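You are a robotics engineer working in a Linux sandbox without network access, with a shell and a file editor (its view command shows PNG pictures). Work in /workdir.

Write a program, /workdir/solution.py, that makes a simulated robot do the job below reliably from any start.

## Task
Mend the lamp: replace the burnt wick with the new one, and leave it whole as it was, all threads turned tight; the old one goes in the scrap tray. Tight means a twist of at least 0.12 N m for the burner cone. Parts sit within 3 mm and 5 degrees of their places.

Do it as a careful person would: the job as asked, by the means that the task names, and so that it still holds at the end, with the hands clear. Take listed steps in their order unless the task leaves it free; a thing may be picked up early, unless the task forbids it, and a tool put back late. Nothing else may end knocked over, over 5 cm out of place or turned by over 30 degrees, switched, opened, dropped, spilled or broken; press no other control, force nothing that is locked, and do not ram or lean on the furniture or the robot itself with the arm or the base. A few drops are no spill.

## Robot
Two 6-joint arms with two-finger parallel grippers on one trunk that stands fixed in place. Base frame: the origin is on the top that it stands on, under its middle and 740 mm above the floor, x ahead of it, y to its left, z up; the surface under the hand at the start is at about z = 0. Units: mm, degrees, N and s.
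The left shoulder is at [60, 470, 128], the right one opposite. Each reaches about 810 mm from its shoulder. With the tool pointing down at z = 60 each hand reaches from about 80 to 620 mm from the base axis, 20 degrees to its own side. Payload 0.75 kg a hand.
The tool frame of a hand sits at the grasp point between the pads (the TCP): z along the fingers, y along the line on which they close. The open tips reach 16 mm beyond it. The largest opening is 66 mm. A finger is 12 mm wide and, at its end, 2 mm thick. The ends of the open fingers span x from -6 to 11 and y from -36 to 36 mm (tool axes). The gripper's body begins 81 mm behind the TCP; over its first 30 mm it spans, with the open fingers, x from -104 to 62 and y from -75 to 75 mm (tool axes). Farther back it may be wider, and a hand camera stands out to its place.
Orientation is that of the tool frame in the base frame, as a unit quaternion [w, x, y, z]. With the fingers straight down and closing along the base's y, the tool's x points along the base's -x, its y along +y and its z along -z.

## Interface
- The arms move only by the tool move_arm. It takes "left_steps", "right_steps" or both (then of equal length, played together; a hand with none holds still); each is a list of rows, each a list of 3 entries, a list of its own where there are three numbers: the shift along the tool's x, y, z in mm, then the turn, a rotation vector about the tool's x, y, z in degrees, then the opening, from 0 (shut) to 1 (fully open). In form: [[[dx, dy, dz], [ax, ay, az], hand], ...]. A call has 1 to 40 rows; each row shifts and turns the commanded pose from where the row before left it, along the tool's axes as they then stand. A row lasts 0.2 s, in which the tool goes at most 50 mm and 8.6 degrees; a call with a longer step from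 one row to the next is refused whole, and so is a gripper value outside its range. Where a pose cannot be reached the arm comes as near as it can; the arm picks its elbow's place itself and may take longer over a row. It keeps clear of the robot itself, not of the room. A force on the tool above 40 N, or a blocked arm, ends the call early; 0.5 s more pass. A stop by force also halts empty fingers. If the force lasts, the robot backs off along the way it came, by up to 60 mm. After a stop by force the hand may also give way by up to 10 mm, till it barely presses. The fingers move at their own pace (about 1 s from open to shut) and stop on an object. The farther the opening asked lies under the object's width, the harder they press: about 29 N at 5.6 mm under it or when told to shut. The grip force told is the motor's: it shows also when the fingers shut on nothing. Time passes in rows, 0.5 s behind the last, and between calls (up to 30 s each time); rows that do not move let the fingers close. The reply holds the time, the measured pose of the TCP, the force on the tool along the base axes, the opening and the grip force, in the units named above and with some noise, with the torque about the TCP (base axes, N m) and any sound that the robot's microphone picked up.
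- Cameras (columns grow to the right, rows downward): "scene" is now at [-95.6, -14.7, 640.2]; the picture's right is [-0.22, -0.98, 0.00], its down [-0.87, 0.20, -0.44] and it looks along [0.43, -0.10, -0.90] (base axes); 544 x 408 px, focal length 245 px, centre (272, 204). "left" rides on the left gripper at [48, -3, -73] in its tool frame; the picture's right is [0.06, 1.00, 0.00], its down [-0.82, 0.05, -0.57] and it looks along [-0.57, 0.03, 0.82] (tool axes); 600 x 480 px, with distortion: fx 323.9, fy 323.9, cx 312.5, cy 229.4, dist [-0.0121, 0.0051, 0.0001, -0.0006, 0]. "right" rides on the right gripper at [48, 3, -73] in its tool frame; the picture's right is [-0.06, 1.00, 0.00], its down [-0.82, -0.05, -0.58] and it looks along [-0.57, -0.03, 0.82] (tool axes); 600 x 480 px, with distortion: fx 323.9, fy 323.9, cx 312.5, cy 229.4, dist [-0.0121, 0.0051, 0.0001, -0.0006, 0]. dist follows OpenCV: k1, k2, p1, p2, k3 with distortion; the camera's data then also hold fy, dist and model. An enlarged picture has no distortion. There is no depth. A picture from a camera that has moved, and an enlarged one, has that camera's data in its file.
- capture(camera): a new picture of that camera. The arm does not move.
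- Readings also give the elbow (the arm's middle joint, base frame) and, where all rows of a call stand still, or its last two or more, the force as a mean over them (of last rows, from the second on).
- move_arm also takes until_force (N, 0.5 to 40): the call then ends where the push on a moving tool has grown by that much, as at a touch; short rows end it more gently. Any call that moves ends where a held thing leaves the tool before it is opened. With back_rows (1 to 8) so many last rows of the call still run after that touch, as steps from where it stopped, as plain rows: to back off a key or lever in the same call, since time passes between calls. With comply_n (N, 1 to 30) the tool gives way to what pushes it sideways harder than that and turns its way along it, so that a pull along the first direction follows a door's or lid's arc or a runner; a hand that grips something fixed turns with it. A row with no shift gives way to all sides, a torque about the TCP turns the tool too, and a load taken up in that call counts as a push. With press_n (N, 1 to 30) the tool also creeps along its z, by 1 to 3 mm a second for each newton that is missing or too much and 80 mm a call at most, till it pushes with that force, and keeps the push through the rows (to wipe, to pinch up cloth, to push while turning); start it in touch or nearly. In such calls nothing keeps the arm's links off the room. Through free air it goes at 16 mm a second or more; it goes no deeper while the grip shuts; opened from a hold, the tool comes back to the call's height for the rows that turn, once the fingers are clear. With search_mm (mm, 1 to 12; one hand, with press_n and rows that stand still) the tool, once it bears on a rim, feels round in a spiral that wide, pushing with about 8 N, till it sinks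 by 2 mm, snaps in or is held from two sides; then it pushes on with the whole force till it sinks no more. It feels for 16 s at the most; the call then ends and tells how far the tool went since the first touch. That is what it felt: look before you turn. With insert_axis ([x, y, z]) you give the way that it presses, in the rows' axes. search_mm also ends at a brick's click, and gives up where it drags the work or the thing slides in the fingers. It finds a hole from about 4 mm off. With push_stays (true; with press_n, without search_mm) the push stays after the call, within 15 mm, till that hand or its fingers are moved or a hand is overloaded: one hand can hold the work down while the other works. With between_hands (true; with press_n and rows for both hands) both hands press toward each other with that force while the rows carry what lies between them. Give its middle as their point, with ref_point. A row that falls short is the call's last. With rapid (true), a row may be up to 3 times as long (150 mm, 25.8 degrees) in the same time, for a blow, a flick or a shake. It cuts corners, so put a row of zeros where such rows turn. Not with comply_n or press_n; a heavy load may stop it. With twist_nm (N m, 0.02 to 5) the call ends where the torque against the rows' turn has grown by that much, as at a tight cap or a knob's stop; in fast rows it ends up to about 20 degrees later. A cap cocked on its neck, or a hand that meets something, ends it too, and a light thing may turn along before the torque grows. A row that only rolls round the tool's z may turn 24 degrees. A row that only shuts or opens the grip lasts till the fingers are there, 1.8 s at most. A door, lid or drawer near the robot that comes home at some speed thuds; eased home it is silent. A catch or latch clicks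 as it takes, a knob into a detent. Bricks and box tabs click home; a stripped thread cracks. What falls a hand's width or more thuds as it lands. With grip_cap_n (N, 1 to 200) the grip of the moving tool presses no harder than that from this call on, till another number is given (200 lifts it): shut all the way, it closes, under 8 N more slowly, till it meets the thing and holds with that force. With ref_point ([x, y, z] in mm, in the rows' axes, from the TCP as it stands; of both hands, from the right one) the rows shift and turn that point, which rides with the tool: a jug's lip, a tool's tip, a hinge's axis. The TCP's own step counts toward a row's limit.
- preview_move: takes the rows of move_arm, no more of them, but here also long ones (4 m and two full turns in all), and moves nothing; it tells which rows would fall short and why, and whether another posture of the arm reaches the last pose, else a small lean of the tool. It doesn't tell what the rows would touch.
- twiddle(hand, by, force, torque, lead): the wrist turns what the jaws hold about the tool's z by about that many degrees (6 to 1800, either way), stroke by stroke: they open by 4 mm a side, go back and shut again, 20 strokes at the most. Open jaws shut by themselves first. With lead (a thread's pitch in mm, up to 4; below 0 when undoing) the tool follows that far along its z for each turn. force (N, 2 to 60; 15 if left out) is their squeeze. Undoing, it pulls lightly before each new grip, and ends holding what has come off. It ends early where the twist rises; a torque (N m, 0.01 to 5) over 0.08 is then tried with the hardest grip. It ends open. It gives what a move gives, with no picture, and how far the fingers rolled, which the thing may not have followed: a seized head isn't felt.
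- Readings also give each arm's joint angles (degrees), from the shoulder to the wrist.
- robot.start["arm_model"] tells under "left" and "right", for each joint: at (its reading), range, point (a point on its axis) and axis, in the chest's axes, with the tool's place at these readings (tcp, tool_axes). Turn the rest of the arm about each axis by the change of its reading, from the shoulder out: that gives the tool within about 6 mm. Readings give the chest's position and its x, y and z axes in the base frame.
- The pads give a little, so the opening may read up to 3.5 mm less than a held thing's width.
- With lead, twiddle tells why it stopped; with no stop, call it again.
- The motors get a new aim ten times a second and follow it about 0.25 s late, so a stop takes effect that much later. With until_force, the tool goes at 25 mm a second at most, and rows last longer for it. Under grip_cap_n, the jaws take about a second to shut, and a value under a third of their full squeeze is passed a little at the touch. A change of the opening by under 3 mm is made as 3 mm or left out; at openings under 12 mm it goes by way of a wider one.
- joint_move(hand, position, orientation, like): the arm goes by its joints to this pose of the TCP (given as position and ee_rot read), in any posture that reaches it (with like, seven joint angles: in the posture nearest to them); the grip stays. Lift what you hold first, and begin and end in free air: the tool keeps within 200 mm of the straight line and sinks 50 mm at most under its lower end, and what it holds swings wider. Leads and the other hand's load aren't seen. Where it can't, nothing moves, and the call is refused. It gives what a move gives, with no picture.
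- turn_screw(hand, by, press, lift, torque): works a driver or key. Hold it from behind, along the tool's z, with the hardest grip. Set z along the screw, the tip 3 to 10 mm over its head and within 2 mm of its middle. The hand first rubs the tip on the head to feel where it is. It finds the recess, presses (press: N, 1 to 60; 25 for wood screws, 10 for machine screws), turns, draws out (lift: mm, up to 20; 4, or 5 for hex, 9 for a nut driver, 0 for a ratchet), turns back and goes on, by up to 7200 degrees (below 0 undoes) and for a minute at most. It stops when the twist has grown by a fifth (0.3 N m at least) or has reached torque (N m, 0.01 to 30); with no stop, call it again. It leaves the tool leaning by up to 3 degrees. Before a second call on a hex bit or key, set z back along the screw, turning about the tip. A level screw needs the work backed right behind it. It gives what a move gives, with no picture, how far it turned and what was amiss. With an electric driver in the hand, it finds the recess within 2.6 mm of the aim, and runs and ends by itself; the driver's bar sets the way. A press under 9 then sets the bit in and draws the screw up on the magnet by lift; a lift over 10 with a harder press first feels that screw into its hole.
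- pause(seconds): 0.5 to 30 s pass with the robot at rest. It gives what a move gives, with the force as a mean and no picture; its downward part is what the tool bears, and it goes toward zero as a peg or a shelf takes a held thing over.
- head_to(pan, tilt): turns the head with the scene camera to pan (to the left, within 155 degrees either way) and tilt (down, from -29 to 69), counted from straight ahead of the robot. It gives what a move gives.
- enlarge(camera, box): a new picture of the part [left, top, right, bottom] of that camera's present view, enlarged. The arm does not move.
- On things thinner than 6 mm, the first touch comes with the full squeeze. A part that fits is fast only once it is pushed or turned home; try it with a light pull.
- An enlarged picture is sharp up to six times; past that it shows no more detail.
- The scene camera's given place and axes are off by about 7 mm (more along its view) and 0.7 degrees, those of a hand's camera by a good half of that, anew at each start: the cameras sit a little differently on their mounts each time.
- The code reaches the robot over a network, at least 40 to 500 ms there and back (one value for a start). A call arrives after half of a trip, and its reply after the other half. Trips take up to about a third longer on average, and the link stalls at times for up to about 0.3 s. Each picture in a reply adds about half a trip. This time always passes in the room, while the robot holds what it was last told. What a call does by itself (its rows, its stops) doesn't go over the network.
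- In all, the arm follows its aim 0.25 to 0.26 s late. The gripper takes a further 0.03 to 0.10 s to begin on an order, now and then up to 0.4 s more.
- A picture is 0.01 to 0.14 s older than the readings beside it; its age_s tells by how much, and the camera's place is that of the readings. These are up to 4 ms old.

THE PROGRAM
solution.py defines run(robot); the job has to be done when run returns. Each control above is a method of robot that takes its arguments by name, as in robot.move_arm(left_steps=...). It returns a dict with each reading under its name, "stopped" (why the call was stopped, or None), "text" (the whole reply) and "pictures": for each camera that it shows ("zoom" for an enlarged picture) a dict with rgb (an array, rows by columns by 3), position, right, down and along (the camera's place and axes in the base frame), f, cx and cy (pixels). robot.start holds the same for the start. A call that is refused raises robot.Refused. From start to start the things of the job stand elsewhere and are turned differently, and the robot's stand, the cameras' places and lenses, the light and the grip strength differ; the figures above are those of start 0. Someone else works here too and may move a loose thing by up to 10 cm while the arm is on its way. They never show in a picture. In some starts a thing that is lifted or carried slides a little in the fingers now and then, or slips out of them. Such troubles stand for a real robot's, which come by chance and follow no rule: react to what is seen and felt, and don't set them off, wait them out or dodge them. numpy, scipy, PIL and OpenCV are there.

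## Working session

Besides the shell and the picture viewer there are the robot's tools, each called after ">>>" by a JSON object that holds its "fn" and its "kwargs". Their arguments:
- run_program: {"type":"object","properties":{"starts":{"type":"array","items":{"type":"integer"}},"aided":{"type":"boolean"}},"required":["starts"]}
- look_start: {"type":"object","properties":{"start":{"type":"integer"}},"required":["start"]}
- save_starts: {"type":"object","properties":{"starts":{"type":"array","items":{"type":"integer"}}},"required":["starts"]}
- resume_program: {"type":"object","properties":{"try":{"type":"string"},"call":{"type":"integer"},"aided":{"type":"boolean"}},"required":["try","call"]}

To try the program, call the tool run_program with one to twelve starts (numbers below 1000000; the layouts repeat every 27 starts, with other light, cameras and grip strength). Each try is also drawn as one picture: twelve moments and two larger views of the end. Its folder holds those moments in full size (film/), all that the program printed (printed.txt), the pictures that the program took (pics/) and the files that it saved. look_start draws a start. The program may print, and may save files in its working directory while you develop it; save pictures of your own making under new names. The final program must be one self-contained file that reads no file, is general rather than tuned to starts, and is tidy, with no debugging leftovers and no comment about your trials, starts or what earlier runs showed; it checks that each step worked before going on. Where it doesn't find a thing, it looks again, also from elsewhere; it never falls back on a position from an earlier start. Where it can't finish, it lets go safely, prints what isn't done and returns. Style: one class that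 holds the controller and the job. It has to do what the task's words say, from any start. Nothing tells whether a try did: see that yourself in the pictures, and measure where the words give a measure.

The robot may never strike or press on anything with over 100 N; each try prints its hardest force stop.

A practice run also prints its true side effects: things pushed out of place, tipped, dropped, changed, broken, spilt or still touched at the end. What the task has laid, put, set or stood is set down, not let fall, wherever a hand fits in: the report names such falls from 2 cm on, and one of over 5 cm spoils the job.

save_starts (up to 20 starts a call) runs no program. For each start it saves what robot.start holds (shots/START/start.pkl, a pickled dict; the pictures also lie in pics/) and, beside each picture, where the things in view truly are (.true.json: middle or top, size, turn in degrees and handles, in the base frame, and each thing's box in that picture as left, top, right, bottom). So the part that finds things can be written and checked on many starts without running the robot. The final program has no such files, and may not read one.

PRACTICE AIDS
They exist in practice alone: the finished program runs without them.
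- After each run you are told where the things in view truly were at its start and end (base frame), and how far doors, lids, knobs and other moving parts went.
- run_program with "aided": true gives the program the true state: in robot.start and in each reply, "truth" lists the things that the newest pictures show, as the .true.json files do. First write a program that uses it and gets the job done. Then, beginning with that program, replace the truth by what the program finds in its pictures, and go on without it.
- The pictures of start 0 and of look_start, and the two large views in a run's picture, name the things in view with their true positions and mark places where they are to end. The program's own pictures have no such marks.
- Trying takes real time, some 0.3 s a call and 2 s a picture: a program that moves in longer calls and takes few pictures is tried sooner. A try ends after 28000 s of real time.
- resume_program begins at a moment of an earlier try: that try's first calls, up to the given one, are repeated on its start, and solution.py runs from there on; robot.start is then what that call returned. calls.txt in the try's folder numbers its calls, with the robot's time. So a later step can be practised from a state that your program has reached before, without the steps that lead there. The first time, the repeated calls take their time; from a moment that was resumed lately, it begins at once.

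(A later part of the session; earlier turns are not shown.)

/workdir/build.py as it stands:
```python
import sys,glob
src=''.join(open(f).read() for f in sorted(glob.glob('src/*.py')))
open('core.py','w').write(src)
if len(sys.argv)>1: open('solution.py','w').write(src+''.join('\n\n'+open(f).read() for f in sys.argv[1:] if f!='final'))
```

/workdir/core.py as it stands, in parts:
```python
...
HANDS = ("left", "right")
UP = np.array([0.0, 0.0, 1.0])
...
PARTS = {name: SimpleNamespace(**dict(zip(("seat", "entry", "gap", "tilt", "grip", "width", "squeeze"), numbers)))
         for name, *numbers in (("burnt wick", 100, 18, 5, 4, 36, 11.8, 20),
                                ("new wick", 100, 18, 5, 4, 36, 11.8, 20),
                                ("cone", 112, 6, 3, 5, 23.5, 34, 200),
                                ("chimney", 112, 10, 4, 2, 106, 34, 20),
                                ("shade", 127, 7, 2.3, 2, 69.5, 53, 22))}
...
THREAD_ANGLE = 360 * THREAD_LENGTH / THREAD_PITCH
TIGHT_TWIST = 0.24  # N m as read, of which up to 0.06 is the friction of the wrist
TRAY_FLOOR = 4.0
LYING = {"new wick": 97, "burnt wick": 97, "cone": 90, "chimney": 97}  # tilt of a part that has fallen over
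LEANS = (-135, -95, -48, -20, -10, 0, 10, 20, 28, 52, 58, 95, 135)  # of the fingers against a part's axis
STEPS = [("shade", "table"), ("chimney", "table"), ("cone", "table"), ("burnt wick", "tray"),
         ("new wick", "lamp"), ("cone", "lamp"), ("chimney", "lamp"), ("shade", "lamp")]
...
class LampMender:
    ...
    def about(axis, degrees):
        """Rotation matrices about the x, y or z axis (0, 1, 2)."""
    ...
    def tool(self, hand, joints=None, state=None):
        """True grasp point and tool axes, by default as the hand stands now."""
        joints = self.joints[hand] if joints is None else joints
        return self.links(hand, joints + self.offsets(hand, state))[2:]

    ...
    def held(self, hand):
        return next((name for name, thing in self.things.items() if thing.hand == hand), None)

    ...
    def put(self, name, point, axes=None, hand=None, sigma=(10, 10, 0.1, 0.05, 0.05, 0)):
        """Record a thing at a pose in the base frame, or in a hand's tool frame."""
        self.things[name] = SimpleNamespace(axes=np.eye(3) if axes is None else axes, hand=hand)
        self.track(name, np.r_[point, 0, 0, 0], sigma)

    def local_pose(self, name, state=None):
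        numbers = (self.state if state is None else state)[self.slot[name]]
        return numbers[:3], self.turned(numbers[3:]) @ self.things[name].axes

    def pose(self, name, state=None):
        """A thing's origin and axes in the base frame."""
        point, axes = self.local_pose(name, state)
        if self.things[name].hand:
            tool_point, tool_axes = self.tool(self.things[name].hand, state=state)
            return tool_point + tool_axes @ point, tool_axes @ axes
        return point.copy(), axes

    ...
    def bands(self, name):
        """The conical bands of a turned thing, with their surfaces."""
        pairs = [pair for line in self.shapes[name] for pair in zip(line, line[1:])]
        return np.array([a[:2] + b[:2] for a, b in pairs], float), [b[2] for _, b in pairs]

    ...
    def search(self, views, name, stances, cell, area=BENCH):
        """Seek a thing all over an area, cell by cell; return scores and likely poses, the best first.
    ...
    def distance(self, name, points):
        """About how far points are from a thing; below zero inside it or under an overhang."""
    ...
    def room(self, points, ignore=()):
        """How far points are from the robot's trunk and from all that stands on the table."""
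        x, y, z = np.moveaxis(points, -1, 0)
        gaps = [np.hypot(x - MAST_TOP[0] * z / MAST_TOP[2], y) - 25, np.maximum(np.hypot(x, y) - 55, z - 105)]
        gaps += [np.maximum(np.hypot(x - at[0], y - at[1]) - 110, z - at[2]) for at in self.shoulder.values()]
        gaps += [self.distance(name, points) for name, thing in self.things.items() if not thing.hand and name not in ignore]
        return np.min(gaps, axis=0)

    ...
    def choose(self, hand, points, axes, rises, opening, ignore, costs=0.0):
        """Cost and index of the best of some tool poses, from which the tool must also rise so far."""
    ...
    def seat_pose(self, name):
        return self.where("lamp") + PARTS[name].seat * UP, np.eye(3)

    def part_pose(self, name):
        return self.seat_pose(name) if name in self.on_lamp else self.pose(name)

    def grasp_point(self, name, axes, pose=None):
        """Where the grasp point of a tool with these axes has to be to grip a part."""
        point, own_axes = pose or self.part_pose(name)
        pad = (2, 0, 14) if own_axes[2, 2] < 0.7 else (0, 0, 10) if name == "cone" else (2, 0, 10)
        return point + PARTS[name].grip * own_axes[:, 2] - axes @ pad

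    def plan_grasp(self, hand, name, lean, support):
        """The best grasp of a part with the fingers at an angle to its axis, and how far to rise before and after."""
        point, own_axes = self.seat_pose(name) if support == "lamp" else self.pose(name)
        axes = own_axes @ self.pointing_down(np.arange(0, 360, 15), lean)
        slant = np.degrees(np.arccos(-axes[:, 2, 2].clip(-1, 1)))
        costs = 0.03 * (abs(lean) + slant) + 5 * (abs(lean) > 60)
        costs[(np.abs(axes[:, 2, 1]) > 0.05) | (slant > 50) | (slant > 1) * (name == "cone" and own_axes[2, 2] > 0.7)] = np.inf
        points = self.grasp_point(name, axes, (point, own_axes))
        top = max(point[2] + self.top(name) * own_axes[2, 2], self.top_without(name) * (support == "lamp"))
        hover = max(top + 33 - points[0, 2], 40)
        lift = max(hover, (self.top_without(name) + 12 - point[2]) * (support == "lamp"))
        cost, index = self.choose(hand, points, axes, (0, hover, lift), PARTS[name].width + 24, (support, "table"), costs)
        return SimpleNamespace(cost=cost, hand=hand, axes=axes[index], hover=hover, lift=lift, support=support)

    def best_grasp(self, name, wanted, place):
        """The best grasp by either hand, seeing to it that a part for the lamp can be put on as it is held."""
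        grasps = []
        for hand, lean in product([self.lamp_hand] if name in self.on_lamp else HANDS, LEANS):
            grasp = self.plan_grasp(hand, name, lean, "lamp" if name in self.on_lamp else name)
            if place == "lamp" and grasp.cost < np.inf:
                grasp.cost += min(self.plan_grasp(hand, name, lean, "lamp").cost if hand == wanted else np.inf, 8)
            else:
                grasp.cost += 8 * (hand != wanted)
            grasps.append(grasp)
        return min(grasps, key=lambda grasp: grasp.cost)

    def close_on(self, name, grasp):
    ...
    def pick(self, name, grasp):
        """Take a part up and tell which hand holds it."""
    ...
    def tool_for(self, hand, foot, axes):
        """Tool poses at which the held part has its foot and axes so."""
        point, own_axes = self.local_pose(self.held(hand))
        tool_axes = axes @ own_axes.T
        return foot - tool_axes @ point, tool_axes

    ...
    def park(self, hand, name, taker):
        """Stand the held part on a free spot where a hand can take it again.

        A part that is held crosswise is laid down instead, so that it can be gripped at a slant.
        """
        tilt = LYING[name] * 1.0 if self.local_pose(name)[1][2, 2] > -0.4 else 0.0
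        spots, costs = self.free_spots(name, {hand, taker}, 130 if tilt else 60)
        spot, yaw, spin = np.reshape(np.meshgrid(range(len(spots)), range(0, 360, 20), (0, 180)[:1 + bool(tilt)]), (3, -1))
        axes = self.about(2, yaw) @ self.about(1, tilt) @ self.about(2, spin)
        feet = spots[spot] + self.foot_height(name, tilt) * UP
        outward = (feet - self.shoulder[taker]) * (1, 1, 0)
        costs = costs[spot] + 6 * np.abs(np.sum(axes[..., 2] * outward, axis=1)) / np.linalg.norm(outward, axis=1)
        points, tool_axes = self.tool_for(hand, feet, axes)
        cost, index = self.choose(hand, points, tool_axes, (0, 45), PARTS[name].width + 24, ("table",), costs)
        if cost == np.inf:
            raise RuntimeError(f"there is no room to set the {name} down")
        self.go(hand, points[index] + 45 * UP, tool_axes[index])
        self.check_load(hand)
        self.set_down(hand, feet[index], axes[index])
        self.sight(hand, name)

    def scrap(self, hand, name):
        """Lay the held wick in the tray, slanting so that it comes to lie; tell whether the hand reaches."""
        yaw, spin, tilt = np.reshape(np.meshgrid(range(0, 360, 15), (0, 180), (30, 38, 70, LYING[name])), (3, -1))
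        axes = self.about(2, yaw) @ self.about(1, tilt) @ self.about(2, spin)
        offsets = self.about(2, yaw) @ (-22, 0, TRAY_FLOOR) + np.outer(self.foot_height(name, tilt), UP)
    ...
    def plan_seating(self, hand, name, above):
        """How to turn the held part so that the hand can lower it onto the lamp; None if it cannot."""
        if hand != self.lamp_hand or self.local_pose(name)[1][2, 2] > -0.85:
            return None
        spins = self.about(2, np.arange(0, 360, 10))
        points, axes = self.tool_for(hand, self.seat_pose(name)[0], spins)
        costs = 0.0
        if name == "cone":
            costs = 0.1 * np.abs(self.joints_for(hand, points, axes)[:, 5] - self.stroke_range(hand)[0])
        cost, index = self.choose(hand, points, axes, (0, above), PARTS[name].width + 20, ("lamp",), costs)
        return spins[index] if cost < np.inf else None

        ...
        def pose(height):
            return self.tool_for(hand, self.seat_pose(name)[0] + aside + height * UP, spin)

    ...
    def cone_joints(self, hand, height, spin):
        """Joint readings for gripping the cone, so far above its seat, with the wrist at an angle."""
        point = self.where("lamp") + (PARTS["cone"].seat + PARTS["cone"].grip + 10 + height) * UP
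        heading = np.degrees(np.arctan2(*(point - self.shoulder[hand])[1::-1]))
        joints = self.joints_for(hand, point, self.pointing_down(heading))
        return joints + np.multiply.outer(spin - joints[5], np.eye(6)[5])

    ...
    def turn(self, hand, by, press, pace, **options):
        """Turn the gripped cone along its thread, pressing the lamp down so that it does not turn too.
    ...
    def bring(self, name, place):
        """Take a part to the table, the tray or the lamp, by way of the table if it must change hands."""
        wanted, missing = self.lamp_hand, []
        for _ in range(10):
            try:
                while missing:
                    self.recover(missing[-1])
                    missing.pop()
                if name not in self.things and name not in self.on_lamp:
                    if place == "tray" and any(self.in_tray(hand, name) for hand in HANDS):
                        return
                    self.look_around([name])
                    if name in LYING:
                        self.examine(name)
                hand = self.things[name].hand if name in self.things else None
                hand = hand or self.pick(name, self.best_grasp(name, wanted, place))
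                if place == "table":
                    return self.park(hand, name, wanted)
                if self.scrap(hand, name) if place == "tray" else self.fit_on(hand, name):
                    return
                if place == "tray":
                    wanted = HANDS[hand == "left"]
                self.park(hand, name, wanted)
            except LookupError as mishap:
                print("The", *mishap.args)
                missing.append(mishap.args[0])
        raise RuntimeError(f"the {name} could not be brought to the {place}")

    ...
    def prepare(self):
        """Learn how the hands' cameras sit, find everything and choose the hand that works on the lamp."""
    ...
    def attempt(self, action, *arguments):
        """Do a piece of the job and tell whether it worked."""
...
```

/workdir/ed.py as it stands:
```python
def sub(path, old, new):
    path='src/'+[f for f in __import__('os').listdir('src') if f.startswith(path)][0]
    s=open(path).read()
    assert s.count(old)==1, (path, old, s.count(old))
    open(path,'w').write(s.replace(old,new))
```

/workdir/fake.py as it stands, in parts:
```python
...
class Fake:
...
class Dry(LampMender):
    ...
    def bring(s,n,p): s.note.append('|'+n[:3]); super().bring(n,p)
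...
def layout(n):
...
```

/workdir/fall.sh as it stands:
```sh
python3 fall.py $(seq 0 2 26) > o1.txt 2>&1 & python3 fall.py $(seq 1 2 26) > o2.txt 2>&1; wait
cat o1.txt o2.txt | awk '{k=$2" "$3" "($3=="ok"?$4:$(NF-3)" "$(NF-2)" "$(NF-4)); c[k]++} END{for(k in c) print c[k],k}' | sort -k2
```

>>> {"fn": "run_program", "kwargs": {"starts": [104,131], "aided": true}}

```text
start 104: the program ran to its end; ended at 298 s after 166 calls; force stops 0; side effects: none; picture: runs/030_start104/film.png
truly, at the start (base frame, mm): blue lamp base middle [229.0, 91.0, 67.0], turned -35.0 degrees; new wick middle [114.0, 136.0, 26.0], turned -9.0 degrees; glass chimney middle [229.0, 91.0, 175.0], turned -35.0 degrees; lamp shade middle [229.0, 91.0, 165.0], turned -35.0 degrees; scrap tray top [245.0, -206.0, 4.0], turned -103.0 degrees; leaflet middle [350.0, 428.0, 133.0], turned -91.0 degrees; scrap tray middle [245.0, -206.0, 11.0], turned -103.0 degrees
truly, at the end (base frame, mm): blue lamp base middle [237.0, 98.0, 67.0], turned -1.0 degrees; new wick middle [114.0, 136.0, 26.0], turned -9.0 degrees; glass chimney middle [384.0, 119.0, 63.0], turned -40.0 degrees; lamp shade middle [20.0, 226.0, 38.0], turned 160.0 degrees; burner cone middle [167.0, 264.0, 16.0], turned 43.0 degrees; burnt wick middle [237.0, 98.0, 126.0], turned -1.0 degrees; scrap tray top [245.0, -206.0, 4.0], turned -103.0 degrees; leaflet middle [350.0, 428.0, 133.0], turned -91.0 degrees; scrap tray middle [245.0, -206.0, 11.0], turned -103.0 degrees
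The lamp is mended and the burnt wick is in the tray.
finished c166 t298

start 131: the program ran to its end; ended at 295 s after 154 calls; force stops 0; side effects: none; picture: runs/030_start131/film.png
truly, at the start (base frame, mm): blue lamp base middle [229.0, 91.0, 67.0], turned -35.0 degrees; new wick middle [114.0, 136.0, 26.0], turned -9.0 degrees; glass chimney middle [229.0, 91.0, 175.0], turned -35.0 degrees; lamp shade middle [229.0, 91.0, 165.0], turned -35.0 degrees; scrap tray top [245.0, -206.0, 4.0], turned -103.0 degrees; leaflet middle [350.0, 428.0, 133.0], turned -91.0 degrees; scrap tray middle [245.0, -206.0, 11.0], turned -103.0 degrees
truly, at the end (base frame, mm): blue lamp base middle [228.0, 91.0, 67.0], turned -35.0 degrees; new wick middle [114.0, 136.0, 26.0], turned -9.0 degrees; glass chimney middle [386.0, 122.0, 63.0], turned -35.0 degrees; lamp shade middle [27.0, 222.0, 38.0], turned 163.0 degrees; burner cone middle [165.0, 242.0, 16.0], turned -76.0 degrees; burnt wick middle [228.0, 91.0, 126.0], turned -35.0 degrees; scrap tray top [245.0, -206.0, 4.0], turned -103.0 degrees; leaflet middle [350.0, 428.0, 133.0], turned -91.0 degrees; scrap tray middle [245.0, -206.0, 11.0], turned -103.0 degrees
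The lamp is mended and the burnt wick is in the tray.
finished c154 t295
```

```bash
cd /workdir && for s in 104 131; do awk '/===== .* cone table/{f=1} f' runs/030_start$s/log.txt | sed -e 's/\[ */[/g; s/  */ /g' | head -$([ $s = 104 ] && echo 34 || echo 20) | cut -c1-200; echo; done
```

```text
===== c79 t149 cone table
 grasp left 0.0 z [0.0, -0.0, -1.0] hover 40 lift 52
 c81 t158 travel left tcp [226.6 90.5 185.8] err [0.5 2.4 0.3] F [2.6, -6.5, 4.5] Tz 0.08 w 65.9 q [-67. 10. 85. 2. 83. 150.]
 c82 t158 shot 17 rec 61 left measure lamp ok m0.70 q0.70 s0 [227.6 87.3 0. ] d[1.4 -0.9 -0. ] true [229. 91.] z0 tilt 0 yaw -35.0
 c85 t162 move*3 left tcp [227.3 86.6 184.7] err [-0.2 -0.7 -0.8] F [-0.5, -0.4, 5.6] Tz 0.03 w 65.9 q [-67. 11. 84. 1. 83. 150.]
 c86 t162 shot 18 rec 63 left measure lamp ok m0.70 q0.70 s0 [227.6 87.1 0. ] d[0. -0.1 0. ] true [229. 91.] z0 tilt 0 yaw -35.0
 c92 t170 move*5 left tcp [228.4 88. 144.5] err [0.8 0.8 -1. ] F [-0.1, 1.0, -4.5] Tz 0.02 w 58.8 q [-67. 12. 90. 1. 76. 151.]
 c93 t170 shot 19 rec 65 left measure lamp ok m0.62 q0.62 s0 [227.6 87.2 0. ] d[-0. 0. 0.] true [229. 91.] z0 tilt 0 yaw -35.0
 relax: F [-0.1, 1.0, -4.5] Tz 0.02 moved [0.3 -0.5 0.3]
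 c95 t173 squeeze 27.2 left tcp [227.9 86.1 145.1] F [0.4, -2.0, -0.9] Tz -0.02 w 32.2 q [-67. 12. 90. 1. 76. 151.]
 relax: F [3.1, 1.0, 11.6] Tz -0.03 moved [0. 0. 0.1]
 c98 t178 turn -40 (6, 4) -> 40 True tw-0.03 left tcp [230.1 88.2 141.6] F [3.8, -0.7, -0.3] Tz -0.03 w 31.4 q [-67. 12. 90. 2. 76. 110.]
 true [228. 92.] z0 tilt 0 yaw -33.0 | true [228. 92.] z112 tilt 0 yaw -2.0
 relax: F [3.9, -3.1, 8.9] Tz -0.05 moved [0. 0. -0.]
 c102 t188 turn -260 (3, 8) -> 260 True tw-0.05 left tcp [232.3 88.1 139.9] F [-1.1, 3.2, 0.3] Tz -0.01 w 31.1 q [-67. 13. 90. 2. 76. -150.]
 true [237. 99.] z0 tilt 0 yaw -5.0 | true [237. 99.] z114 tilt 0 yaw -101.0
 relax: F [-1.1, 3.2, 0.3] Tz -0.01 moved [0. 0. 0.]
 c106 t193 move*1 left tcp [232.7 86.6 163.6] err [0.4 -1.3 -6.4] F [0.5, -1.2, -7.5] Tz 0.0 w 50.0 q [-67. 12. 86. 2. 81. -151.]
 c110 t204 shot 22 rec 67 left measure lamp ok m0.68 q0.69 s2 [236.3 95.3 0. ] d[4.4 6.2 -0. ] true [237. 99.] z0 tilt 0 yaw -5.0
 c112 t208 move*1 left tcp [236.8 96.8 169.6] err [0.5 1.5 -2.6] F [6.3, -15.8, 2.1] Tz 0.02 w 55.9 q [-65. 10. 87. 2. 80. 151.]
 c117 t214 move*5 left tcp [235.4 95. 145.2] err [-1. -0.3 -2. ] F [4.6, -10.2, 2.5] Tz -0.03 w 55.9 q [-65. 11. 91. 1. 76. 150.]
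 relax: F [4.6, -10.2, 2.5] Tz -0.03 moved [0. -0.1 -0. ]
 c119 t216 squeeze 27.3 left tcp [235.3 94.7 145.3] F [-3.1, 6.7, 0.5] Tz 0.0 w 32.6 q [-65. 11. 91. 1. 76. 150.]
 relax: F [0.3, -1.8, 8.0] Tz -0.04 moved [0. -0. 0.1]
 c122 t227 turn -300 (3, 8) -> 300 True tw-0.04 left tcp [233.4 93.6 144.5] F [4.7, -8.6, 6.9] Tz -0.02 w 31.8 q [-65. 11. 91. 1. 76. -150.]
 true [237. 99.] z0 tilt 0 yaw -3.0 | true [237. 99.] z115 tilt 0 yaw -171.0
 relax: F [4.7, -8.6, 6.9] Tz -0.02 moved [-0. -0. 0.]
 c126 t232 move*1 left tcp [233.2 93. 168.8] err [0. -1. -5.1] F [3.7, -6.2, -3.1] Tz -0.05 w 50.0 q [-66. 11. 87. 1. 81. -150.]
 c130 t242 shot 24 rec 69 left measure lamp ok m0.68 q0.68 s0 [236.2 95.7 0. ] d[1.7 1.5 -0. ] true [237. 99.] z0 tilt 0 yaw -3.0
 c132 t246 move*1 left tcp [234.1 95.9 172.8] err [-2.1 0.2 -1. ] F [4.5, -11.4, 1.9] Tz -0.04 w 55.9 q [-65. 10. 87. 1. 81. 150.]
 c137 t252 move*5 left tcp [236.1 95.9 149.6] err [-0.1 0.2 0.8] F [0.9, -3.7, 1.0] Tz -0.01 w 55.9 q [-65. 11. 90. 1. 77. 150.]
 relax: F [0.9, -3.7, 1.0] Tz -0.01 moved [0.4 -0.7 -0.2]
 c139 t255 squeeze 27.3 left tcp [235.9 94.8 149.4] F [-2.2, 3.2, -0.3] Tz -0.01 w 32.2 q [-65. 11. 90. 1. 76. 150.]
 relax: F [-7.4, 8.3, 7.1] Tz -0.07 moved [0.1 -0.1 0. ]

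===== c73 t146 cone table
 grasp left 0.0 z [0.0, -0.0, -1.0] hover 40 lift 52
 c75 t155 travel left tcp [225.6 89.5 185.7] err [-0.3 1.2 0.2] F [2.6, -6.9, 4.5] Tz 0.01 w 65.7 q [-67. 10. 85. 2. 83. 150.]
 c76 t155 shot 17 rec 61 left measure lamp ok m0.68 q0.68 s0 [225.6 88.3 0. ] d[-0.3 0. -0. ] true [229. 91.] z0 tilt 0 yaw -35.0
 c79 t159 move*3 left tcp [225.4 88.4 184.6] err [-0.2 0.1 -1. ] F [0.6, -1.5, 5.9] Tz -0.04 w 65.7 q [-67. 11. 85. 1. 83. 150.]
 c80 t159 shot 18 rec 63 left measure lamp ok m0.68 q0.68 s0 [225.5 88.4 0. ] d[-0.1 0.1 -0. ] true [229. 91.] z0 tilt 0 yaw -35.0
 c84 t165 move*3 left tcp [225.3 88. 144.9] err [-0.2 -0.4 -0.7] F [-2.3, 3.3, -5.7] Tz 0.01 w 58.0 q [-67. 12. 90. 1. 76. 150.]
 c85 t165 shot 19 rec 65 left measure lamp ok m0.64 q0.65 s1 [225.4 88.6 0. ] d[-0.1 0.2 -0. ] true [229. 91.] z0 tilt 0 yaw -35.0
 relax: F [-2.3, 3.3, -5.7] Tz 0.01 moved [0.6 0.2 -0.8]
 c87 t168 squeeze 33.3 left tcp [225.4 88.2 144.5] F [2.2, -0.8, 0.3] Tz -0.04 w 32.9 q [-67. 12. 91. 1. 76. 150.]
 relax: F [1.7, -1.2, 15.1] Tz -0.08 moved [-0. 0.1 0.2]
 c90 t174 turn -40 (6, 4) -> 40 True tw-0.08 left tcp [225.5 88.7 144.5] F [3.0, -8.1, 6.3] Tz 0.02 w 32.9 q [-67. 12. 91. 1. 75. 111.]
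 true [229. 91.] z0 tilt 0 yaw -35.0 | true [229. 91.] z112 tilt 0 yaw 4.0
 relax: F [1.5, -4.9, 15.5] Tz -0.11 moved [-0. 0. 0.1]
 c94 t184 turn -261 (3, 8) -> 260 True tw-0.11 left tcp [225.3 88.3 145.2] F [1.9, -4.4, 6.4] Tz 0.04 w 32.9 q [-67. 12. 91. 1. 75. -149.]
 true [229. 91.] z0 tilt 0 yaw -35.0 | true [229. 91.] z114 tilt 0 yaw -95.0
 relax: F [1.9, -4.4, 6.4] Tz 0.04 moved [0. 0. -0.]
 c98 t188 move*1 left tcp [225.6 88.1 165.8] err [0.3 -0.2 -7.2] F [0.1, -2.5, -7.9] Tz -0.04 w 49.9 q [-67. 11. 88. 1. 79. -150.]
 c102 t199 shot 22 rec 67 left measure lamp ok m0.67 q0.67 s1 [224.7 88.9 0. ] d[-0.6 0.3 -0. ] true [229. 91.] z0 tilt 0 yaw -35.0
 c104 t203 move*1 left tcp [224.5 89.4 170.8] err [-0.3 0.5 -1.4] F [2.0, -4.5, 4.2] Tz -0.05 w 55.8 q [-67. 11. 87. 1. 80. 150.]
```

```bash
cd /workdir && cat > an5.py <<'E'
import glob,re,pickle,sys
import numpy as np
rows=[]
for d in sorted(glob.glob('runs/%s_*'%sys.argv[1])):
    try: L=open(d+'/log.txt').read().split('\n')
    except: continue
    z=yaw=None
    for i,l in enumerate(L):
        t=re.search(r'tcp \[(.*?)\]',l)
        if 'measure lamp' in l and 'yaw' in l: yaw=float(l.split('yaw')[-1]); xy=np.array(re.search(r'true \[(.*?)\]',l).group(1).split(),float)
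        if 'squeeze' in l and t: z=float(t.group(1).split()[2]); w0=float(re.search(r' w (\S+)',l).group(1)); z0=z; acc=0
        m=re.search(r' turn (-?\d+) \((\d+), (\d+)\) -> (\d+)',l)
        if m and 'true' in L[i+1]:
            z1=float(t.group(1).split()[2]); a=float(m.group(4))*np.sign(float(m.group(1))); y1=re.search(r'true \[(.*?)\].*?yaw (\S+)',L[i+1]); xy1=np.array(y1.group(1).split(),float); y1=float(y1.group(2))
            acc+=a
            rows.append((d[5:],a,int(m.group(2)),z1-z+a/180,z1-z0+acc/180,z1,(y1-yaw+180)%360-180,np.linalg.norm(xy1-xy),w0,float(re.search(r' w (\S+)',l).group(1)))); z=z1; yaw=y1; xy=xy1
R=np.array([r[1:] for r in rows])
for nm,sel in (('break',(R[:,0]<0)&(R[:,1]==6)),('undo',(R[:,0]<0)&(R[:,1]==3)),('on',(R[:,0]>0)&(R[:,1]==3)),('tight',(R[:,0]>0)&(R[:,1]>3))):
    print(nm,sel.sum(),'sink pct',np.percentile(R[sel,2],[0,2,10,50,90,100]).round(1),'tot',np.percentile(R[sel,3],[0,2,10,50,90,100]).round(1),'z',np.percentile(R[sel,4],[0,2,10,50,100]).round(1),'yaw',np.percentile(abs(R[sel,5]),[50,90,98,100]),'xy',np.percentile(R[sel,6],[50,90,98,100]).round(1))
for r in rows:
    if r[4]<-2.5 or abs(r[6])>3.5 or r[7]>4: print(r[0],'a%.0f p%d sink %.1f tot %.1f z %.1f yaw %.0f xy %.0f w %.1f %.1f'%r[1:])
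E
python3 an5.py '0[23][03-8]' | head -60
```

```text
break 71 sink pct [-9.1 -6.7 -4.  -1.6 -0.2 -0. ] tot [-9.1 -6.7 -4.  -1.6 -0.2 -0. ] z [136.  139.  141.1 143.7 147.1] yaw [0. 1. 2. 2.] xy [0.  1.4 2.1 2.8]
undo 213 sink pct [-3.9 -2.8 -2.  -1.  -0.4  0. ] tot [-10.7  -6.2  -3.9  -1.3  -0.6   0. ] z [135.7 140.8 143.2 147.4 150.4] yaw [ 0.  1.  3. 28.] xy [ 0.   1.   2.2 11.4]
on 259 sink pct [-2.900e+00 -1.200e+00 -8.000e-01 -3.000e-01  1.000e-01  1.174e+02] tot [-4.400e+00 -2.800e+00 -1.100e+00 -4.000e-01  1.000e-01  1.174e+02] z [141.  142.6 143.9 145.4 150.3] yaw [ 0.    2.    4.84 38.  ] xy [ 1.   2.8  5.  14. ]
tight 4 sink pct [-0.7 -0.7 -0.6 -0.3 -0.1 -0.1] tot [-1.9 -1.9 -1.7 -0.8 -0.3 -0.3] z [143.9 143.9 143.9 144.1 144.9] yaw [0. 0. 0. 0.] xy [0.  0.7 0.9 1. ]
023_start1 a-261 p3 sink -1.5 tot -3.4 z 143.4 yaw 0 xy 0 w 32.2 32.2
023_start1 a280 p3 sink 112.9 tot 112.9 z 143.2 yaw -14 xy 7 w 32.4 31.9
023_start10 a-39 p6 sink -2.7 tot -2.7 z 142.5 yaw 0 xy 0 w 32.9 32.8
023_start10 a-260 p3 sink -1.4 tot -4.2 z 142.5 yaw 0 xy 0 w 32.9 32.1
023_start10 a281 p3 sink 114.7 tot 114.7 z 147.1 yaw -4 xy 4 w 32.1 32.1
023_start10 a170 p3 sink -0.7 tot -0.7 z 144.5 yaw -4 xy 4 w 33.1 33.1
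023_start12 a275 p3 sink 113.8 tot 113.8 z 142.0 yaw -38 xy 14 w 32.9 29.0
023_start24 a-299 p3 sink -1.2 tot -1.2 z 147.0 yaw 5 xy 4 w 32.0 32.0
023_start3 a-260 p3 sink -1.6 tot -2.8 z 144.6 yaw 0 xy 0 w 32.5 32.5
023_start3 a279 p3 sink 115.5 tot 115.5 z 147.5 yaw -2 xy 4 w 32.0 32.0
023_start4 a-299 p3 sink -3.4 tot -3.4 z 146.0 yaw 1 xy 0 w 32.4 31.8
023_start7 a-260 p3 sink -2.0 tot -2.6 z 145.5 yaw 0 xy 0 w 32.8 32.3
023_start7 a5 p3 sink -0.7 tot -2.9 z 142.6 yaw 0 xy 0 w 33.2 32.3
023_start7 a5 p3 sink -0.3 tot -3.2 z 142.3 yaw 0 xy 0 w 33.2 32.3
024_start12 a279 p3 sink -0.4 tot -0.4 z 147.1 yaw -5 xy 6 w 32.9 32.7
024_start13 a280 p3 sink -0.0 tot -0.0 z 145.4 yaw -5 xy 5 w 33.0 33.0
024_start14 a-39 p6 sink -3.1 tot -3.1 z 143.0 yaw 1 xy 1 w 33.0 32.3
024_start14 a-261 p3 sink -0.4 tot -3.6 z 144.0 yaw 0 xy 0 w 33.0 32.3
024_start16 a-260 p3 sink -0.9 tot -3.1 z 143.4 yaw 0 xy 0 w 32.3 32.1
024_start16 a-299 p3 sink -3.1 tot -3.1 z 146.3 yaw 0 xy 0 w 31.9 31.9
024_start17 a-259 p3 sink -1.8 tot -3.5 z 143.9 yaw 0 xy 0 w 32.4 32.2
024_start18 a-260 p3 sink -0.9 tot -3.2 z 143.5 yaw 0 xy 0 w 32.6 31.9
024_start19 a-260 p3 sink -1.2 tot -2.8 z 144.8 yaw 0 xy 0 w 32.8 32.4
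024_start5 a-260 p3 sink -2.0 tot -3.6 z 144.3 yaw 1 xy 2 w 33.0 33.0
024_start5 a-300 p3 sink -2.7 tot -2.7 z 146.7 yaw 0 xy 0 w 33.0 32.8
024_start5 a280 p3 sink 0.2 tot 0.2 z 147.6 yaw -2 xy 4 w 33.0 33.0
024_start6 a280 p3 sink -0.1 tot -0.1 z 147.1 yaw -6 xy 4 w 32.6 32.6
024_start9 a-260 p3 sink -2.5 tot -5.0 z 142.6 yaw 5 xy 2 w 32.9 32.2
025_start21 a-39 p6 sink -4.9 tot -4.9 z 140.6 yaw 0 xy 0 w 33.0 32.0
025_start21 a-261 p3 sink -0.9 tot -5.8 z 141.2 yaw 0 xy 0 w 33.0 32.0
025_start22 a279 p3 sink -0.2 tot -0.2 z 148.2 yaw -4 xy 3 w 33.0 33.0
025_start23 a-40 p6 sink -4.0 tot -4.0 z 141.9 yaw 0 xy 0 w 32.8 32.8
025_start23 a-260 p3 sink -1.4 tot -5.5 z 141.9 yaw 1 xy 0 w 32.8 32.2
025_start25 a-260 p3 sink -1.2 tot -3.6 z 143.1 yaw 0 xy 0 w 32.6 32.0
025_start25 a280 p3 sink -0.7 tot -0.7 z 144.7 yaw -4 xy 3 w 33.0 32.6
025_start35 a-40 p6 sink -3.1 tot -3.1 z 141.6 yaw 0 xy 1 w 32.9 32.1
025_start35 a-259 p3 sink -0.8 tot -4.0 z 142.2 yaw 3 xy 1 w 32.9 31.9
025_start38 a-39 p6 sink -3.4 tot -3.4 z 142.6 yaw 0 xy 0 w 33.0 31.9
025_start38 a-260 p3 sink -0.4 tot -3.9 z 143.6 yaw 1 xy 0 w 33.0 32.1
025_start41 a-40 p6 sink -2.8 tot -2.8 z 142.9 yaw 2 xy 1 w 32.8 32.2
025_start41 a-260 p3 sink -0.7 tot -3.6 z 143.6 yaw 0 xy 0 w 32.8 32.0
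025_start47 a-40 p6 sink -2.8 tot -2.8 z 142.9 yaw 0 xy 1 w 32.6 32.6
025_start47 a-260 p3 sink -2.0 tot -4.9 z 142.3 yaw 0 xy 1 w 32.6 32.2
026_start14 a-40 p6 sink -4.0 tot -4.0 z 142.0 yaw 0 xy 0 w 33.0 32.3
026_start14 a-261 p3 sink -1.3 tot -5.3 z 142.2 yaw 1 xy 0 w 33.0 32.0
026_start21 a-40 p6 sink -2.5 tot -2.5 z 143.4 yaw 1 xy 1 w 33.0 32.3
026_start21 a-260 p3 sink -0.8 tot -3.4 z 144.0 yaw 0 xy 0 w 33.0 32.3
026_start21 a280 p3 sink 0.1 tot 0.1 z 147.7 yaw -3 xy 5 w 32.6 32.6
026_start22 a-260 p3 sink -1.6 tot -3.3 z 144.8 yaw 0 xy 0 w 32.3 32.1
026_start35 a-260 p3 sink -1.0 tot -2.7 z 145.2 yaw 0 xy 0 w 32.7 32.7
026_start35 a280 p3 sink -0.8 tot -0.8 z 146.5 yaw -2 xy 4 w 32.7 32.3
026_start35 a281 p3 sink -0.1 tot -0.1 z 146.9 yaw -2 xy 5 w 33.1 33.1
026_start41 a-40 p6 sink -3.2 tot -3.2 z 142.5 yaw 1 xy 0 w 32.8 32.2
026_start41 a-259 p3 sink -0.6 tot -3.9 z 143.3 yaw 0 xy 0 w 32.8 32.0
026_start56 a-39 p6 sink -3.7 tot -3.7 z 142.4 yaw 0 xy 0 w 32.8 32.0
026_start56 a-260 p3 sink -1.2 tot -5.0 z 142.6 yaw 0 xy 0 w 32.8 32.0
```

```bash
cd /workdir && cat > an6.py <<'E'
import glob,pickle,numpy as np
for d in sorted(glob.glob('runs/02[3-6]_*')+glob.glob('runs/01[7-9]_*')):
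    try: L=open(d+'/log.txt').read().split('\n')
    except: continue
    import re
    last={}
    for l in L:
        m=re.search(r'measure (new wick|cone|chimney|shade|tray|lamp) (ok|NO).*true \[(.*?)\] z(-?\d+) tilt (\d+)',l)
        if m:
            p=np.array(m.group(3).split(),float); n=m.group(1); z=int(m.group(4))
            if n in last and z<10 and last[n][1]<10 and 'inhand' not in l and np.linalg.norm(p-last[n][0])>18 and not last[n][2]: print(d[5:],n,last[n][0],p,'%.0f'%np.linalg.norm(p-last[n][0]),'tilt',m.group(5),m.group(2))
            last[n]=p,z,'inhand' in l
E
python3 an6.py
```

```text
017_start15 lamp [199.  22.] [175.   3.] 31 tilt 0 NO
017_start15 lamp [200.  11.] [168.  27.] 36 tilt 0 NO
017_start2 lamp [ 98. 144.] [126. 152.] 29 tilt 0 NO
017_start2 lamp [119. 151.] [151. 162.] 34 tilt 0 NO
017_start2 shade [277. 105.] [240.  31.] 83 tilt 0 NO
017_start24 lamp [ 54. 142.] [ 89. 129.] 37 tilt 2 NO
023_start12 shade [136.  41.] [151.  84.] 46 tilt 0 NO
024_start19 lamp [132. 114.] [134.  96.] 18 tilt 0 ok
025_start13 shade [294.  67.] [369.  76.] 76 tilt 0 NO
025_start38 shade [ 77. 163.] [102. 230.] 72 tilt 0 NO
026_start74 shade [ 302. -138.] [ 348. -161.] 51 tilt 0 NO
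```

```bash
cd /workdir && cat > moved.py <<'E'
from fake import *
import copy,io,contextlib,os
REP=int(os.environ.get('REP',4)); ONLY=os.environ.get('ONLY')
for n in map(int,sys.argv[1:]):
    f=Fake(n); m=Dry(f); f.m=m; f.twists=0; m.T=layout(n); m.note=[]
    m.prepare(); f.start=None
    for si,(name,place) in enumerate(STEPS):
        if place=='lamp' and (not ONLY or ONLY in name):
            for rep in range(REP):
                rng=np.random.default_rng([n,si,rep])
                k=copy.deepcopy(m); k.note=[]
                p0,A=k.pose(name); del k.things[name]; r=k.bands(name)[0][:,0].max()
                for _ in range(500):
                    p=p0+k.about(2,rng.uniform(0,360))@(rng.uniform(40,100),0,0)
                    if min(k.room(np.array([p+z*UP for z in (2,10,20)])))>r+12 and p[0]>-40+r: break
                k.put(name,p,A); t=time.time(); t0=k.robot.t
                with contextlib.redirect_stdout(io.StringIO()) as out: ok=k.attempt(k.bring,name,place)
                picks=[x for x in k.note if x[:1] in 'LR' and x]
                print(n,name.replace(' ',''),'ok' if ok else 'FAIL',len(picks),'%.0fs'%(time.time()-t),'r%d'%rep,p[:2],*picks[:4],out.getvalue().strip()[-45:],flush=True)
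        m.bring(name,place)
E
cat > moved.sh <<'E'
export OMP_NUM_THREADS=1 OPENBLAS_NUM_THREADS=1
python3 moved.py $(seq 0 2 26) > o1.txt 2>&1 & python3 moved.py $(seq 1 2 26) > o2.txt 2>&1; wait
cat o1.txt o2.txt | awk '{k=$2" "$3" "($3=="ok"?$4:$(NF-4)" "$(NF-3)" "$(NF-2)); c[k]++} END{for(k in c) print c[k],k}' | sort -k2
E
python3 build.py; time bash moved.sh; grep -h FAIL o1.txt o2.txt | head -50
```

```text
108 chimney ok 1
1 cone FAIL be brought to
32 cone FAIL can get at
66 cone ok 1
9 cone ok 2
99 newwick ok 1
5 newwick ok 2
4 newwick ok 3
108 shade ok 1
0 cone FAIL 1 0s r0 [306. 109.] Linf/135 Trouble: no hand can get at the cone
0 cone FAIL 1 0s r1 [380. 105.] Linf/135 Trouble: no hand can get at the cone
0 cone FAIL 1 0s r2 [389. 121.] Linf/135 Trouble: no hand can get at the cone
0 cone FAIL 1 0s r3 [418. 108.] Linf/135 Trouble: no hand can get at the cone
2 cone FAIL 1 0s r2 [130.  59.] Linf/135 Trouble: no hand can get at the cone
4 cone FAIL 1 0s r2 [225.  19.] Linf/135 Trouble: no hand can get at the cone
8 cone FAIL 1 0s r0 [114. 183.] Linf/135 Trouble: no hand can get at the cone
8 cone FAIL 1 0s r1 [130. 195.] Linf/135 Trouble: no hand can get at the cone
10 cone FAIL 1 0s r1 [293.  88.] Linf/135 Trouble: no hand can get at the cone
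10 cone FAIL 1 0s r2 [287.  92.] Linf/135 Trouble: no hand can get at the cone
16 cone FAIL 1 0s r2 [385.  98.] Linf/135 Trouble: no hand can get at the cone
16 cone FAIL 1 0s r3 [335. 115.] Linf/135 Trouble: no hand can get at the cone
18 cone FAIL 1 0s r0 [149. 133.] Linf/135 Trouble: no hand can get at the cone
20 cone FAIL 1 0s r0 [428.   0.] Linf/135 Trouble: no hand can get at the cone
20 cone FAIL 1 0s r3 [453.  -3.] Linf/135 Trouble: no hand can get at the cone
22 cone FAIL 1 0s r2 [274. 202.] Linf/135 Trouble: no hand can get at the cone
24 cone FAIL 1 0s r0 [140. 201.] Linf/135 Trouble: no hand can get at the cone
24 cone FAIL 1 0s r1 [119. 220.] Linf/135 Trouble: no hand can get at the cone
24 cone FAIL 1 0s r2 [143. 159.] Linf/135 Trouble: no hand can get at the cone
26 cone FAIL 1 0s r0 [297.  76.] Linf/135 Trouble: no hand can get at the cone
26 cone FAIL 1 0s r1 [439. 151.] Linf/135 Trouble: no hand can get at the cone
3 cone FAIL 1 0s r0 [ 81. 330.] Linf/135 Trouble: no hand can get at the cone
3 cone FAIL 1 0s r2 [104. 255.] Linf/135 Trouble: no hand can get at the cone
5 cone FAIL 1 0s r0 [ 98. -21.] Linf/135 Trouble: no hand can get at the cone
11 cone FAIL 1 0s r0 [418.  40.] Linf/135 Trouble: no hand can get at the cone
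11 cone FAIL 10 0s r1 [399. -47.] R8.2/0 R8.1/0 R8.1/0 R8.1/0 le: the cone could not be brought to the lamp
11 cone FAIL 1 0s r2 [416.  44.] Linf/135 Trouble: no hand can get at the cone
15 cone FAIL 1 0s r1 [267. 248.] Linf/135 Trouble: no hand can get at the cone
19 cone FAIL 1 0s r2 [166. 217.] Linf/135 Trouble: no hand can get at the cone
19 cone FAIL 1 0s r3 [214. 170.] Linf/135 Trouble: no hand can get at the cone
23 cone FAIL 1 0s r2 [ 95. 330.] Linf/135 Trouble: no hand can get at the cone
25 cone FAIL 1 0s r0 [141. 123.] Linf/135 Trouble: no hand can get at the cone
25 cone FAIL 1 0s r1 [130. 123.] Linf/135 Trouble: no hand can get at the cone
real	1m2.216s
user	1m51.877s
sys	0m0.268s
```

```bash
cd /workdir && cat > e1.py <<'E'
from ed import sub
sub('a','("cone", 112, 6, 3, 5, 23.5, 34, 200)','("cone", 112, 6, 3, 5, 16, 34, 200)')
sub('a','LEANS = (-135, -95, -48, -20, -10, 0, 10, 20, 28, 52, 58, 95, 135)  # of the fingers against a part\'s axis',
 'LEANS = (-135, -95, -48, -42, -30, -20, -10, 0, 10, 20, 28, 40, 52, 58, 95, 135)  # of the fingers against a part\'s axis')
sub('a','TRAY_FLOOR = 4.0\n','CONE_HOLD = 33.5  # height of the grasp point over the cone\'s foot at which the fingertips clear the lamp\nTRAY_FLOOR = 4.0\n')
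sub('e','''        pad = (2, 0, 14) if own_axes[2, 2] < 0.7 else (0, 0, 10) if name == "cone" else (2, 0, 10)
        return point + PARTS[name].grip * own_axes[:, 2] - axes @ pad
''','''        if name == "cone" and np.all(axes[..., 2] @ own_axes[:, 2] < -0.99):
            return point - CONE_HOLD * axes[..., 2]
        return point + PARTS[name].grip * own_axes[:, 2] - axes @ (2, 0, 14 if own_axes[2, 2] < 0.7 else 10)

    @staticmethod
    def can_stand(name, upward):
        """Whether a part can be stood on the table while its axis has this direction in the tool frame."""
        return upward[2] < -0.4 and PARTS[name].grip + min(upward @ (x, 0, -93) for x in (-106, 60)) > 8
''')
sub('e','''    def plan_grasp(self, hand, name, lean, support):
        """The best grasp of a part with the fingers at an angle to its axis, and how far to rise before and after."""
        point, own_axes = self.seat_pose(name) if support == "lamp" else self.pose(name)
''','''    def plan_grasp(self, hand, name, lean, pose=None):
        """The best grasp of a part at a pose, or else in its seat, with the fingers at an angle to its axis."""
        point, own_axes = pose or self.seat_pose(name)
        support = name if pose else "lamp"
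''')
sub('e','''        costs = 0.03 * (abs(lean) + slant) + 5 * (abs(lean) > 60)
        costs[(np.abs(axes[:, 2, 1]) > 0.05) | (slant > 50) | (slant > 1) * (name == "cone" and own_axes[2, 2] > 0.7)] = np.inf
''','''        costs = 0.03 * (abs(lean) + slant) + 30 * (not self.can_stand(name, own_axes[:, 2] @ axes[0]))
        costs[(np.abs(axes[:, 2, 1]) > 0.05) | (slant > (1 if (name, support) == ("cone", "lamp") else 53))] = np.inf
''')
sub('e','''    def best_grasp(self, name, wanted, place):
        """The best grasp by either hand, seeing to it that a part for the lamp can be put on as it is held."""
        grasps = []
        for hand, lean in product([self.lamp_hand] if name in self.on_lamp else HANDS, LEANS):
            grasp = self.plan_grasp(hand, name, lean, "lamp" if name in self.on_lamp else name)
            if place == "lamp" and grasp.cost < np.inf:
                grasp.cost += min(self.plan_grasp(hand, name, lean, "lamp").cost if hand == wanted else np.inf, 8)
            else:
                grasp.cost += 8 * (hand != wanted)
            grasps.append(grasp)
        return min(grasps, key=lambda grasp: grasp.cost)
''','''    def best_grasp(self, name, wanted, pose=None):
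        """The best grasp by either hand; one after which the part must be set down and gripped anew costs more."""
        pose, grasps = pose or (None if name in self.on_lamp else self.pose(name)), []
        for hand, lean in product(HANDS if pose else [self.lamp_hand], LEANS):
            grasp = self.plan_grasp(hand, name, lean, pose)
            if hand != wanted:
                grasp.cost += REGRIP_COST
            elif pose and name != "burnt wick" and grasp.cost < np.inf:
                grasp.cost += min(self.plan_seat_cost(hand, name, lean), REGRIP_COST)
            grasps.append(grasp)
        return min(grasps, key=lambda grasp: grasp.cost)
'''.replace('self.plan_seat_cost(hand, name, lean)','self.plan_grasp(hand, name, lean).cost if abs(lean) <= 30 else np.inf'))
sub('a','STEPS = [','REGRIP_COST = 10.0\nSTEPS = [')
sub('e','self.best_grasp(name, wanted, place))','self.best_grasp(name, wanted))')
sub('e','''        tilt = LYING[name] * 1.0 if self.local_pose(name)[1][2, 2] > -0.4 else 0.0
''','''        tilt = 0.0 if self.can_stand(name, self.local_pose(name)[1][:, 2]) else float(LYING.get(name, 0))
''')
sub('e','''        outward = (feet - self.shoulder[taker]) * (1, 1, 0)
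        costs = costs[spot] + 6 * np.abs(np.sum(axes[..., 2] * outward, axis=1)) / np.linalg.norm(outward, axis=1)
        points, tool_axes = self.tool_for(hand, feet, axes)
        cost, index = self.choose(hand, points, tool_axes, (0, 45), PARTS[name].width + 24, ("table",), costs)
        if cost == np.inf:
            raise RuntimeError(f"there is no room to set the {name} down")
''','''        points, tool_axes = self.tool_for(hand, feet, axes)
        costs, tried = costs[spot], np.zeros(len(spot), bool)
        for _ in range(80):
            cost, index = self.choose(hand, points, tool_axes, (0, 45), PARTS[name].width + 24, ("table",), costs)
            if cost == np.inf:
                raise RuntimeError(f"there is no room to set the {name} down")
            if tried[index]:
                break
            alike = (np.linalg.norm(feet - feet[index], axis=1) < 25) & (axes[:, :, 2] @ axes[index, :, 2] > 0.99) & ~tried
            again = self.best_grasp(name, taker, (feet[index], axes[index])).cost
            costs[alike] += np.clip(again - (2 * REGRIP_COST if tilt else 0.6 * REGRIP_COST), 0, 30)
            tried |= alike
''')
sub('e','''        if hand != self.lamp_hand or self.local_pose(name)[1][2, 2] > -0.85:''','''        if hand != self.lamp_hand or self.local_pose(name)[1][2, 2] > (-0.995 if name == "cone" else -0.85):''')
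sub('e','(PARTS["cone"].seat + PARTS["cone"].grip + 10 + height)','(PARTS["cone"].seat + CONE_HOLD + height)')
E
python3 e1.py && python3 build.py && time bash moved.sh; grep -h FAIL o1.txt o2.txt | head -50; time bash fall.sh
```

```text
108 chimney ok 1
2 cone FAIL can get at
66 cone ok 1
40 cone ok 2
99 newwick ok 1
6 newwick ok 2
3 newwick ok 3
108 shade ok 1
24 cone FAIL 1 0s r0 [140. 201.] Linf/135 Trouble: no hand can get at the cone
24 cone FAIL 1 0s r1 [119. 220.] Linf/135 Trouble: no hand can get at the cone
23 chimney FAIL get at can
15 chimney ok 2
43 chimney ok 3
16 cone FAIL get at can
29 cone ok 2
34 cone ok 3
2 cone ok 4
23 newwick FAIL at the get
2 newwick FAIL brought to be
19 newwick ok 2
37 newwick ok 3
real	1m52.472s
user	3m25.590s
sys	0m0.288s

real	5m39.639s
user	7m26.440s
sys	0m0.384s
```

```bash
cd /workdir && cat > e2.py <<'E'
from ed import sub
sub('e','''        if grasp.cost == np.inf:
            raise RuntimeError(f"no hand can get at the {name}")
        hand = grasp.hand
        raised = 0.0
''','''        hand, raised = grasp.hand, 0.0
''')
sub('e','''                hand = self.things[name].hand if name in self.things else None
                hand = hand or self.pick(name, self.best_grasp(name, wanted))
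''','''                hand = self.things[name].hand if name in self.things else None
                if not hand:
                    grasp = self.best_grasp(name, wanted)
                    if grasp.cost == np.inf:
                        self.make_room(name, wanted)
                        continue
                    hand = self.pick(name, grasp)
''')
sub('e','''    def back_off(self):
''','''    def make_room(self, name, wanted):
        """Move aside the nearest of the parts on the table that keep the hands from another one."""
        point, everything = self.part_pose(name)[0], self.things
        movable = [other for other in everything.keys() & {"shade", "chimney", "cone"} - {name}
                   if self.best_grasp(other, self.lamp_hand).cost < np.inf]
        self.things = {other: thing for other, thing in everything.items() if other not in movable}
        helps = self.best_grasp(name, wanted).cost < np.inf
        self.things = everything
        if not helps:
            raise RuntimeError(f"no hand can get at the {name}")
        self.bring(min(movable, key=lambda other: self.distance(other, point)), "table")

    def back_off(self):
''')
sub('e','''        for other in self.things.keys() & {"lamp", "tray", "new wick", "cone"} - {name}:
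''','''        for other in self.things.keys() & {"lamp", "tray", "burnt wick", "new wick", "cone"} - {name}:
''')
sub('e','''        turned = self.turn(hand, -40, 6, 4).angle
        while turned < 4 * THREAD_ANGLE:
            turned += self.turn(hand, max(low - self.joints[hand][5], turned - needed), 3, 8).angle
''','''        turned, tight = 0.0, True
        while turned < 4 * THREAD_ANGLE:
            if tight:
                stroke = self.turn(hand, -40, 6, 4)
                tight = stroke.slide > 3 and turned < 60
            else:
                stroke = self.turn(hand, max(low - self.joints[hand][5], turned - needed), 3, 8)
            turned += stroke.angle
''')
sub('e','''        """Grip the cone, turn it off its thread and lift it a little; tell how far above its seat it is."""
''','''        """Grip the cone, turn it off its thread and lift it a little; tell how far above its seat it is.

        It is loosened in short strokes, for the fingers slide down toward the lamp's spokes while it is tight.
        """
''')
sub('e','''        Tells how far the wrist went, whether it went all the way, and the twist at the end.
''','''        Tells how far the wrist went, whether all the way, the twist at the end and how far the hand sank.
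''')
sub('e','''        return SimpleNamespace(angle=abs(self.joints[hand][5] - start[5]), done=done, twist=twist)
''','''        return SimpleNamespace(angle=abs(self.joints[hand][5] - start[5]), done=done, twist=twist,
                               slide=point[2] - self.tool(hand)[0][2])
''')
E
python3 e2.py && python3 build.py && cp o1.txt f1.txt && cp o2.txt f2.txt && grep -h FAIL f1.txt f2.txt | awk '{print $1,$2,$4,$6,$7,$8,$9,$10}' | sed 's/Linf.*//' | tr '\n' ';'; ONLY=cone REP=8 bash moved.sh; grep -h FAIL o1.txt o2.txt | head
```

```text
0 chimney 1 [407. 232.] ;2 cone 1 [145. 41.] ;6 newwick 1 [191. 49.] ;6 cone 1 [393. -95.] ;8 newwick 1 [154. 171.] ;8 newwick 1 [150. 140.] ;8 newwick 1 [172. 122.] ;8 cone 1 [138. 325.] ;8 cone 1 [ 66. 276.] ;12 newwick 1 [320. -20.] ;12 chimney 1 [175. 373.] ;12 chimney 1 [187. 389.] ;12 chimney 1 [184. 403.] ;14 chimney 1 [199. 222.] ;16 cone 1 [406. 66.] ;16 chimney 1 [423. 214.] ;18 newwick 1 [131. 161.] ;18 chimney 1 [433. 30.] ;18 chimney 1 [334. 95.] ;18 chimney 1 [442. 16.] ;20 newwick 1 [185. 120.] ;20 cone 1 [349. -84.] ;22 chimney 1 [ 77. 245.] ;22 chimney 1 [ 94. 275.] ;22 chimney 1 [ 79. 295.] ;24 newwick 1 [101. -16.] ;24 newwick 1 [ 77. -15.] ;24 newwick 1 [131. -30.] ;24 cone 1 [163. 200.] ;24 cone 1 [212. 241.] ;24 cone 1 [161. 156.] ;26 newwick 1 [ 86. -31.] ;26 newwick 1 [179. -45.] ;26 newwick 1 [153. -42.] ;1 newwick 10 [160. 83.] L45.6/2 L43.6/2 L43.6/2;1 newwick 10 [160. 83.] L46.7/2 L43.6/2 L43.6/2;1 chimney 1 [ 59. 292.] ;1 chimney 1 [194. 352.] ;1 chimney 1 [182. 304.] ;3 newwick 1 [128. -48.] ;5 chimney 1 [195. 202.] ;5 chimney 1 [185. 238.] ;7 newwick 1 [92. 24.] ;9 newwick 1 [171. -28.] ;9 newwick 1 [76. 28.] ;9 cone 1 [312. 145.] ;13 newwick 1 [113. 52.] ;13 cone 1 [210. 20.] ;13 chimney 1 [188.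 364.] ;13 chimney 1 [209. 390.] ;13 chimney 1 [146. 311.] ;15 newwick 1 [138. 112.] ;15 newwick 1 [126. 139.] ;15 cone 1 [235. 243.] ;17 newwick 1 [ 87. -20.] ;19 cone 1 [171. 350.] ;19 chimney 1 [ 26. 140.] ;21 chimney 1 [112. 278.] ;23 newwick 1 [121. 134.] ;23 newwick 1 [127. 72.] ;23 cone 1 [173. 236.] ;25 cone 1 [128. 90.] ;25 cone 1 [115. 79.] ;25 chimney 1 [ 89. 127.] ;1 cone FAIL be brought to
1 cone FAIL can get at
1 cone FAIL hand finds no
138 cone ok 1
75 cone ok 2
24 cone FAIL 1 1s r5 [396.  24.] L3.8/0 Trouble: the left hand finds no clear way
11 cone FAIL 10 7s r3 [110. 340.] L0.2/0 L0.1/0 L0.1/0 L0.1/0 le: the cone could not be brought to the lamp
21 cone FAIL 0 1s r6 [76. 65.] Trouble: no hand can get at the cone
```

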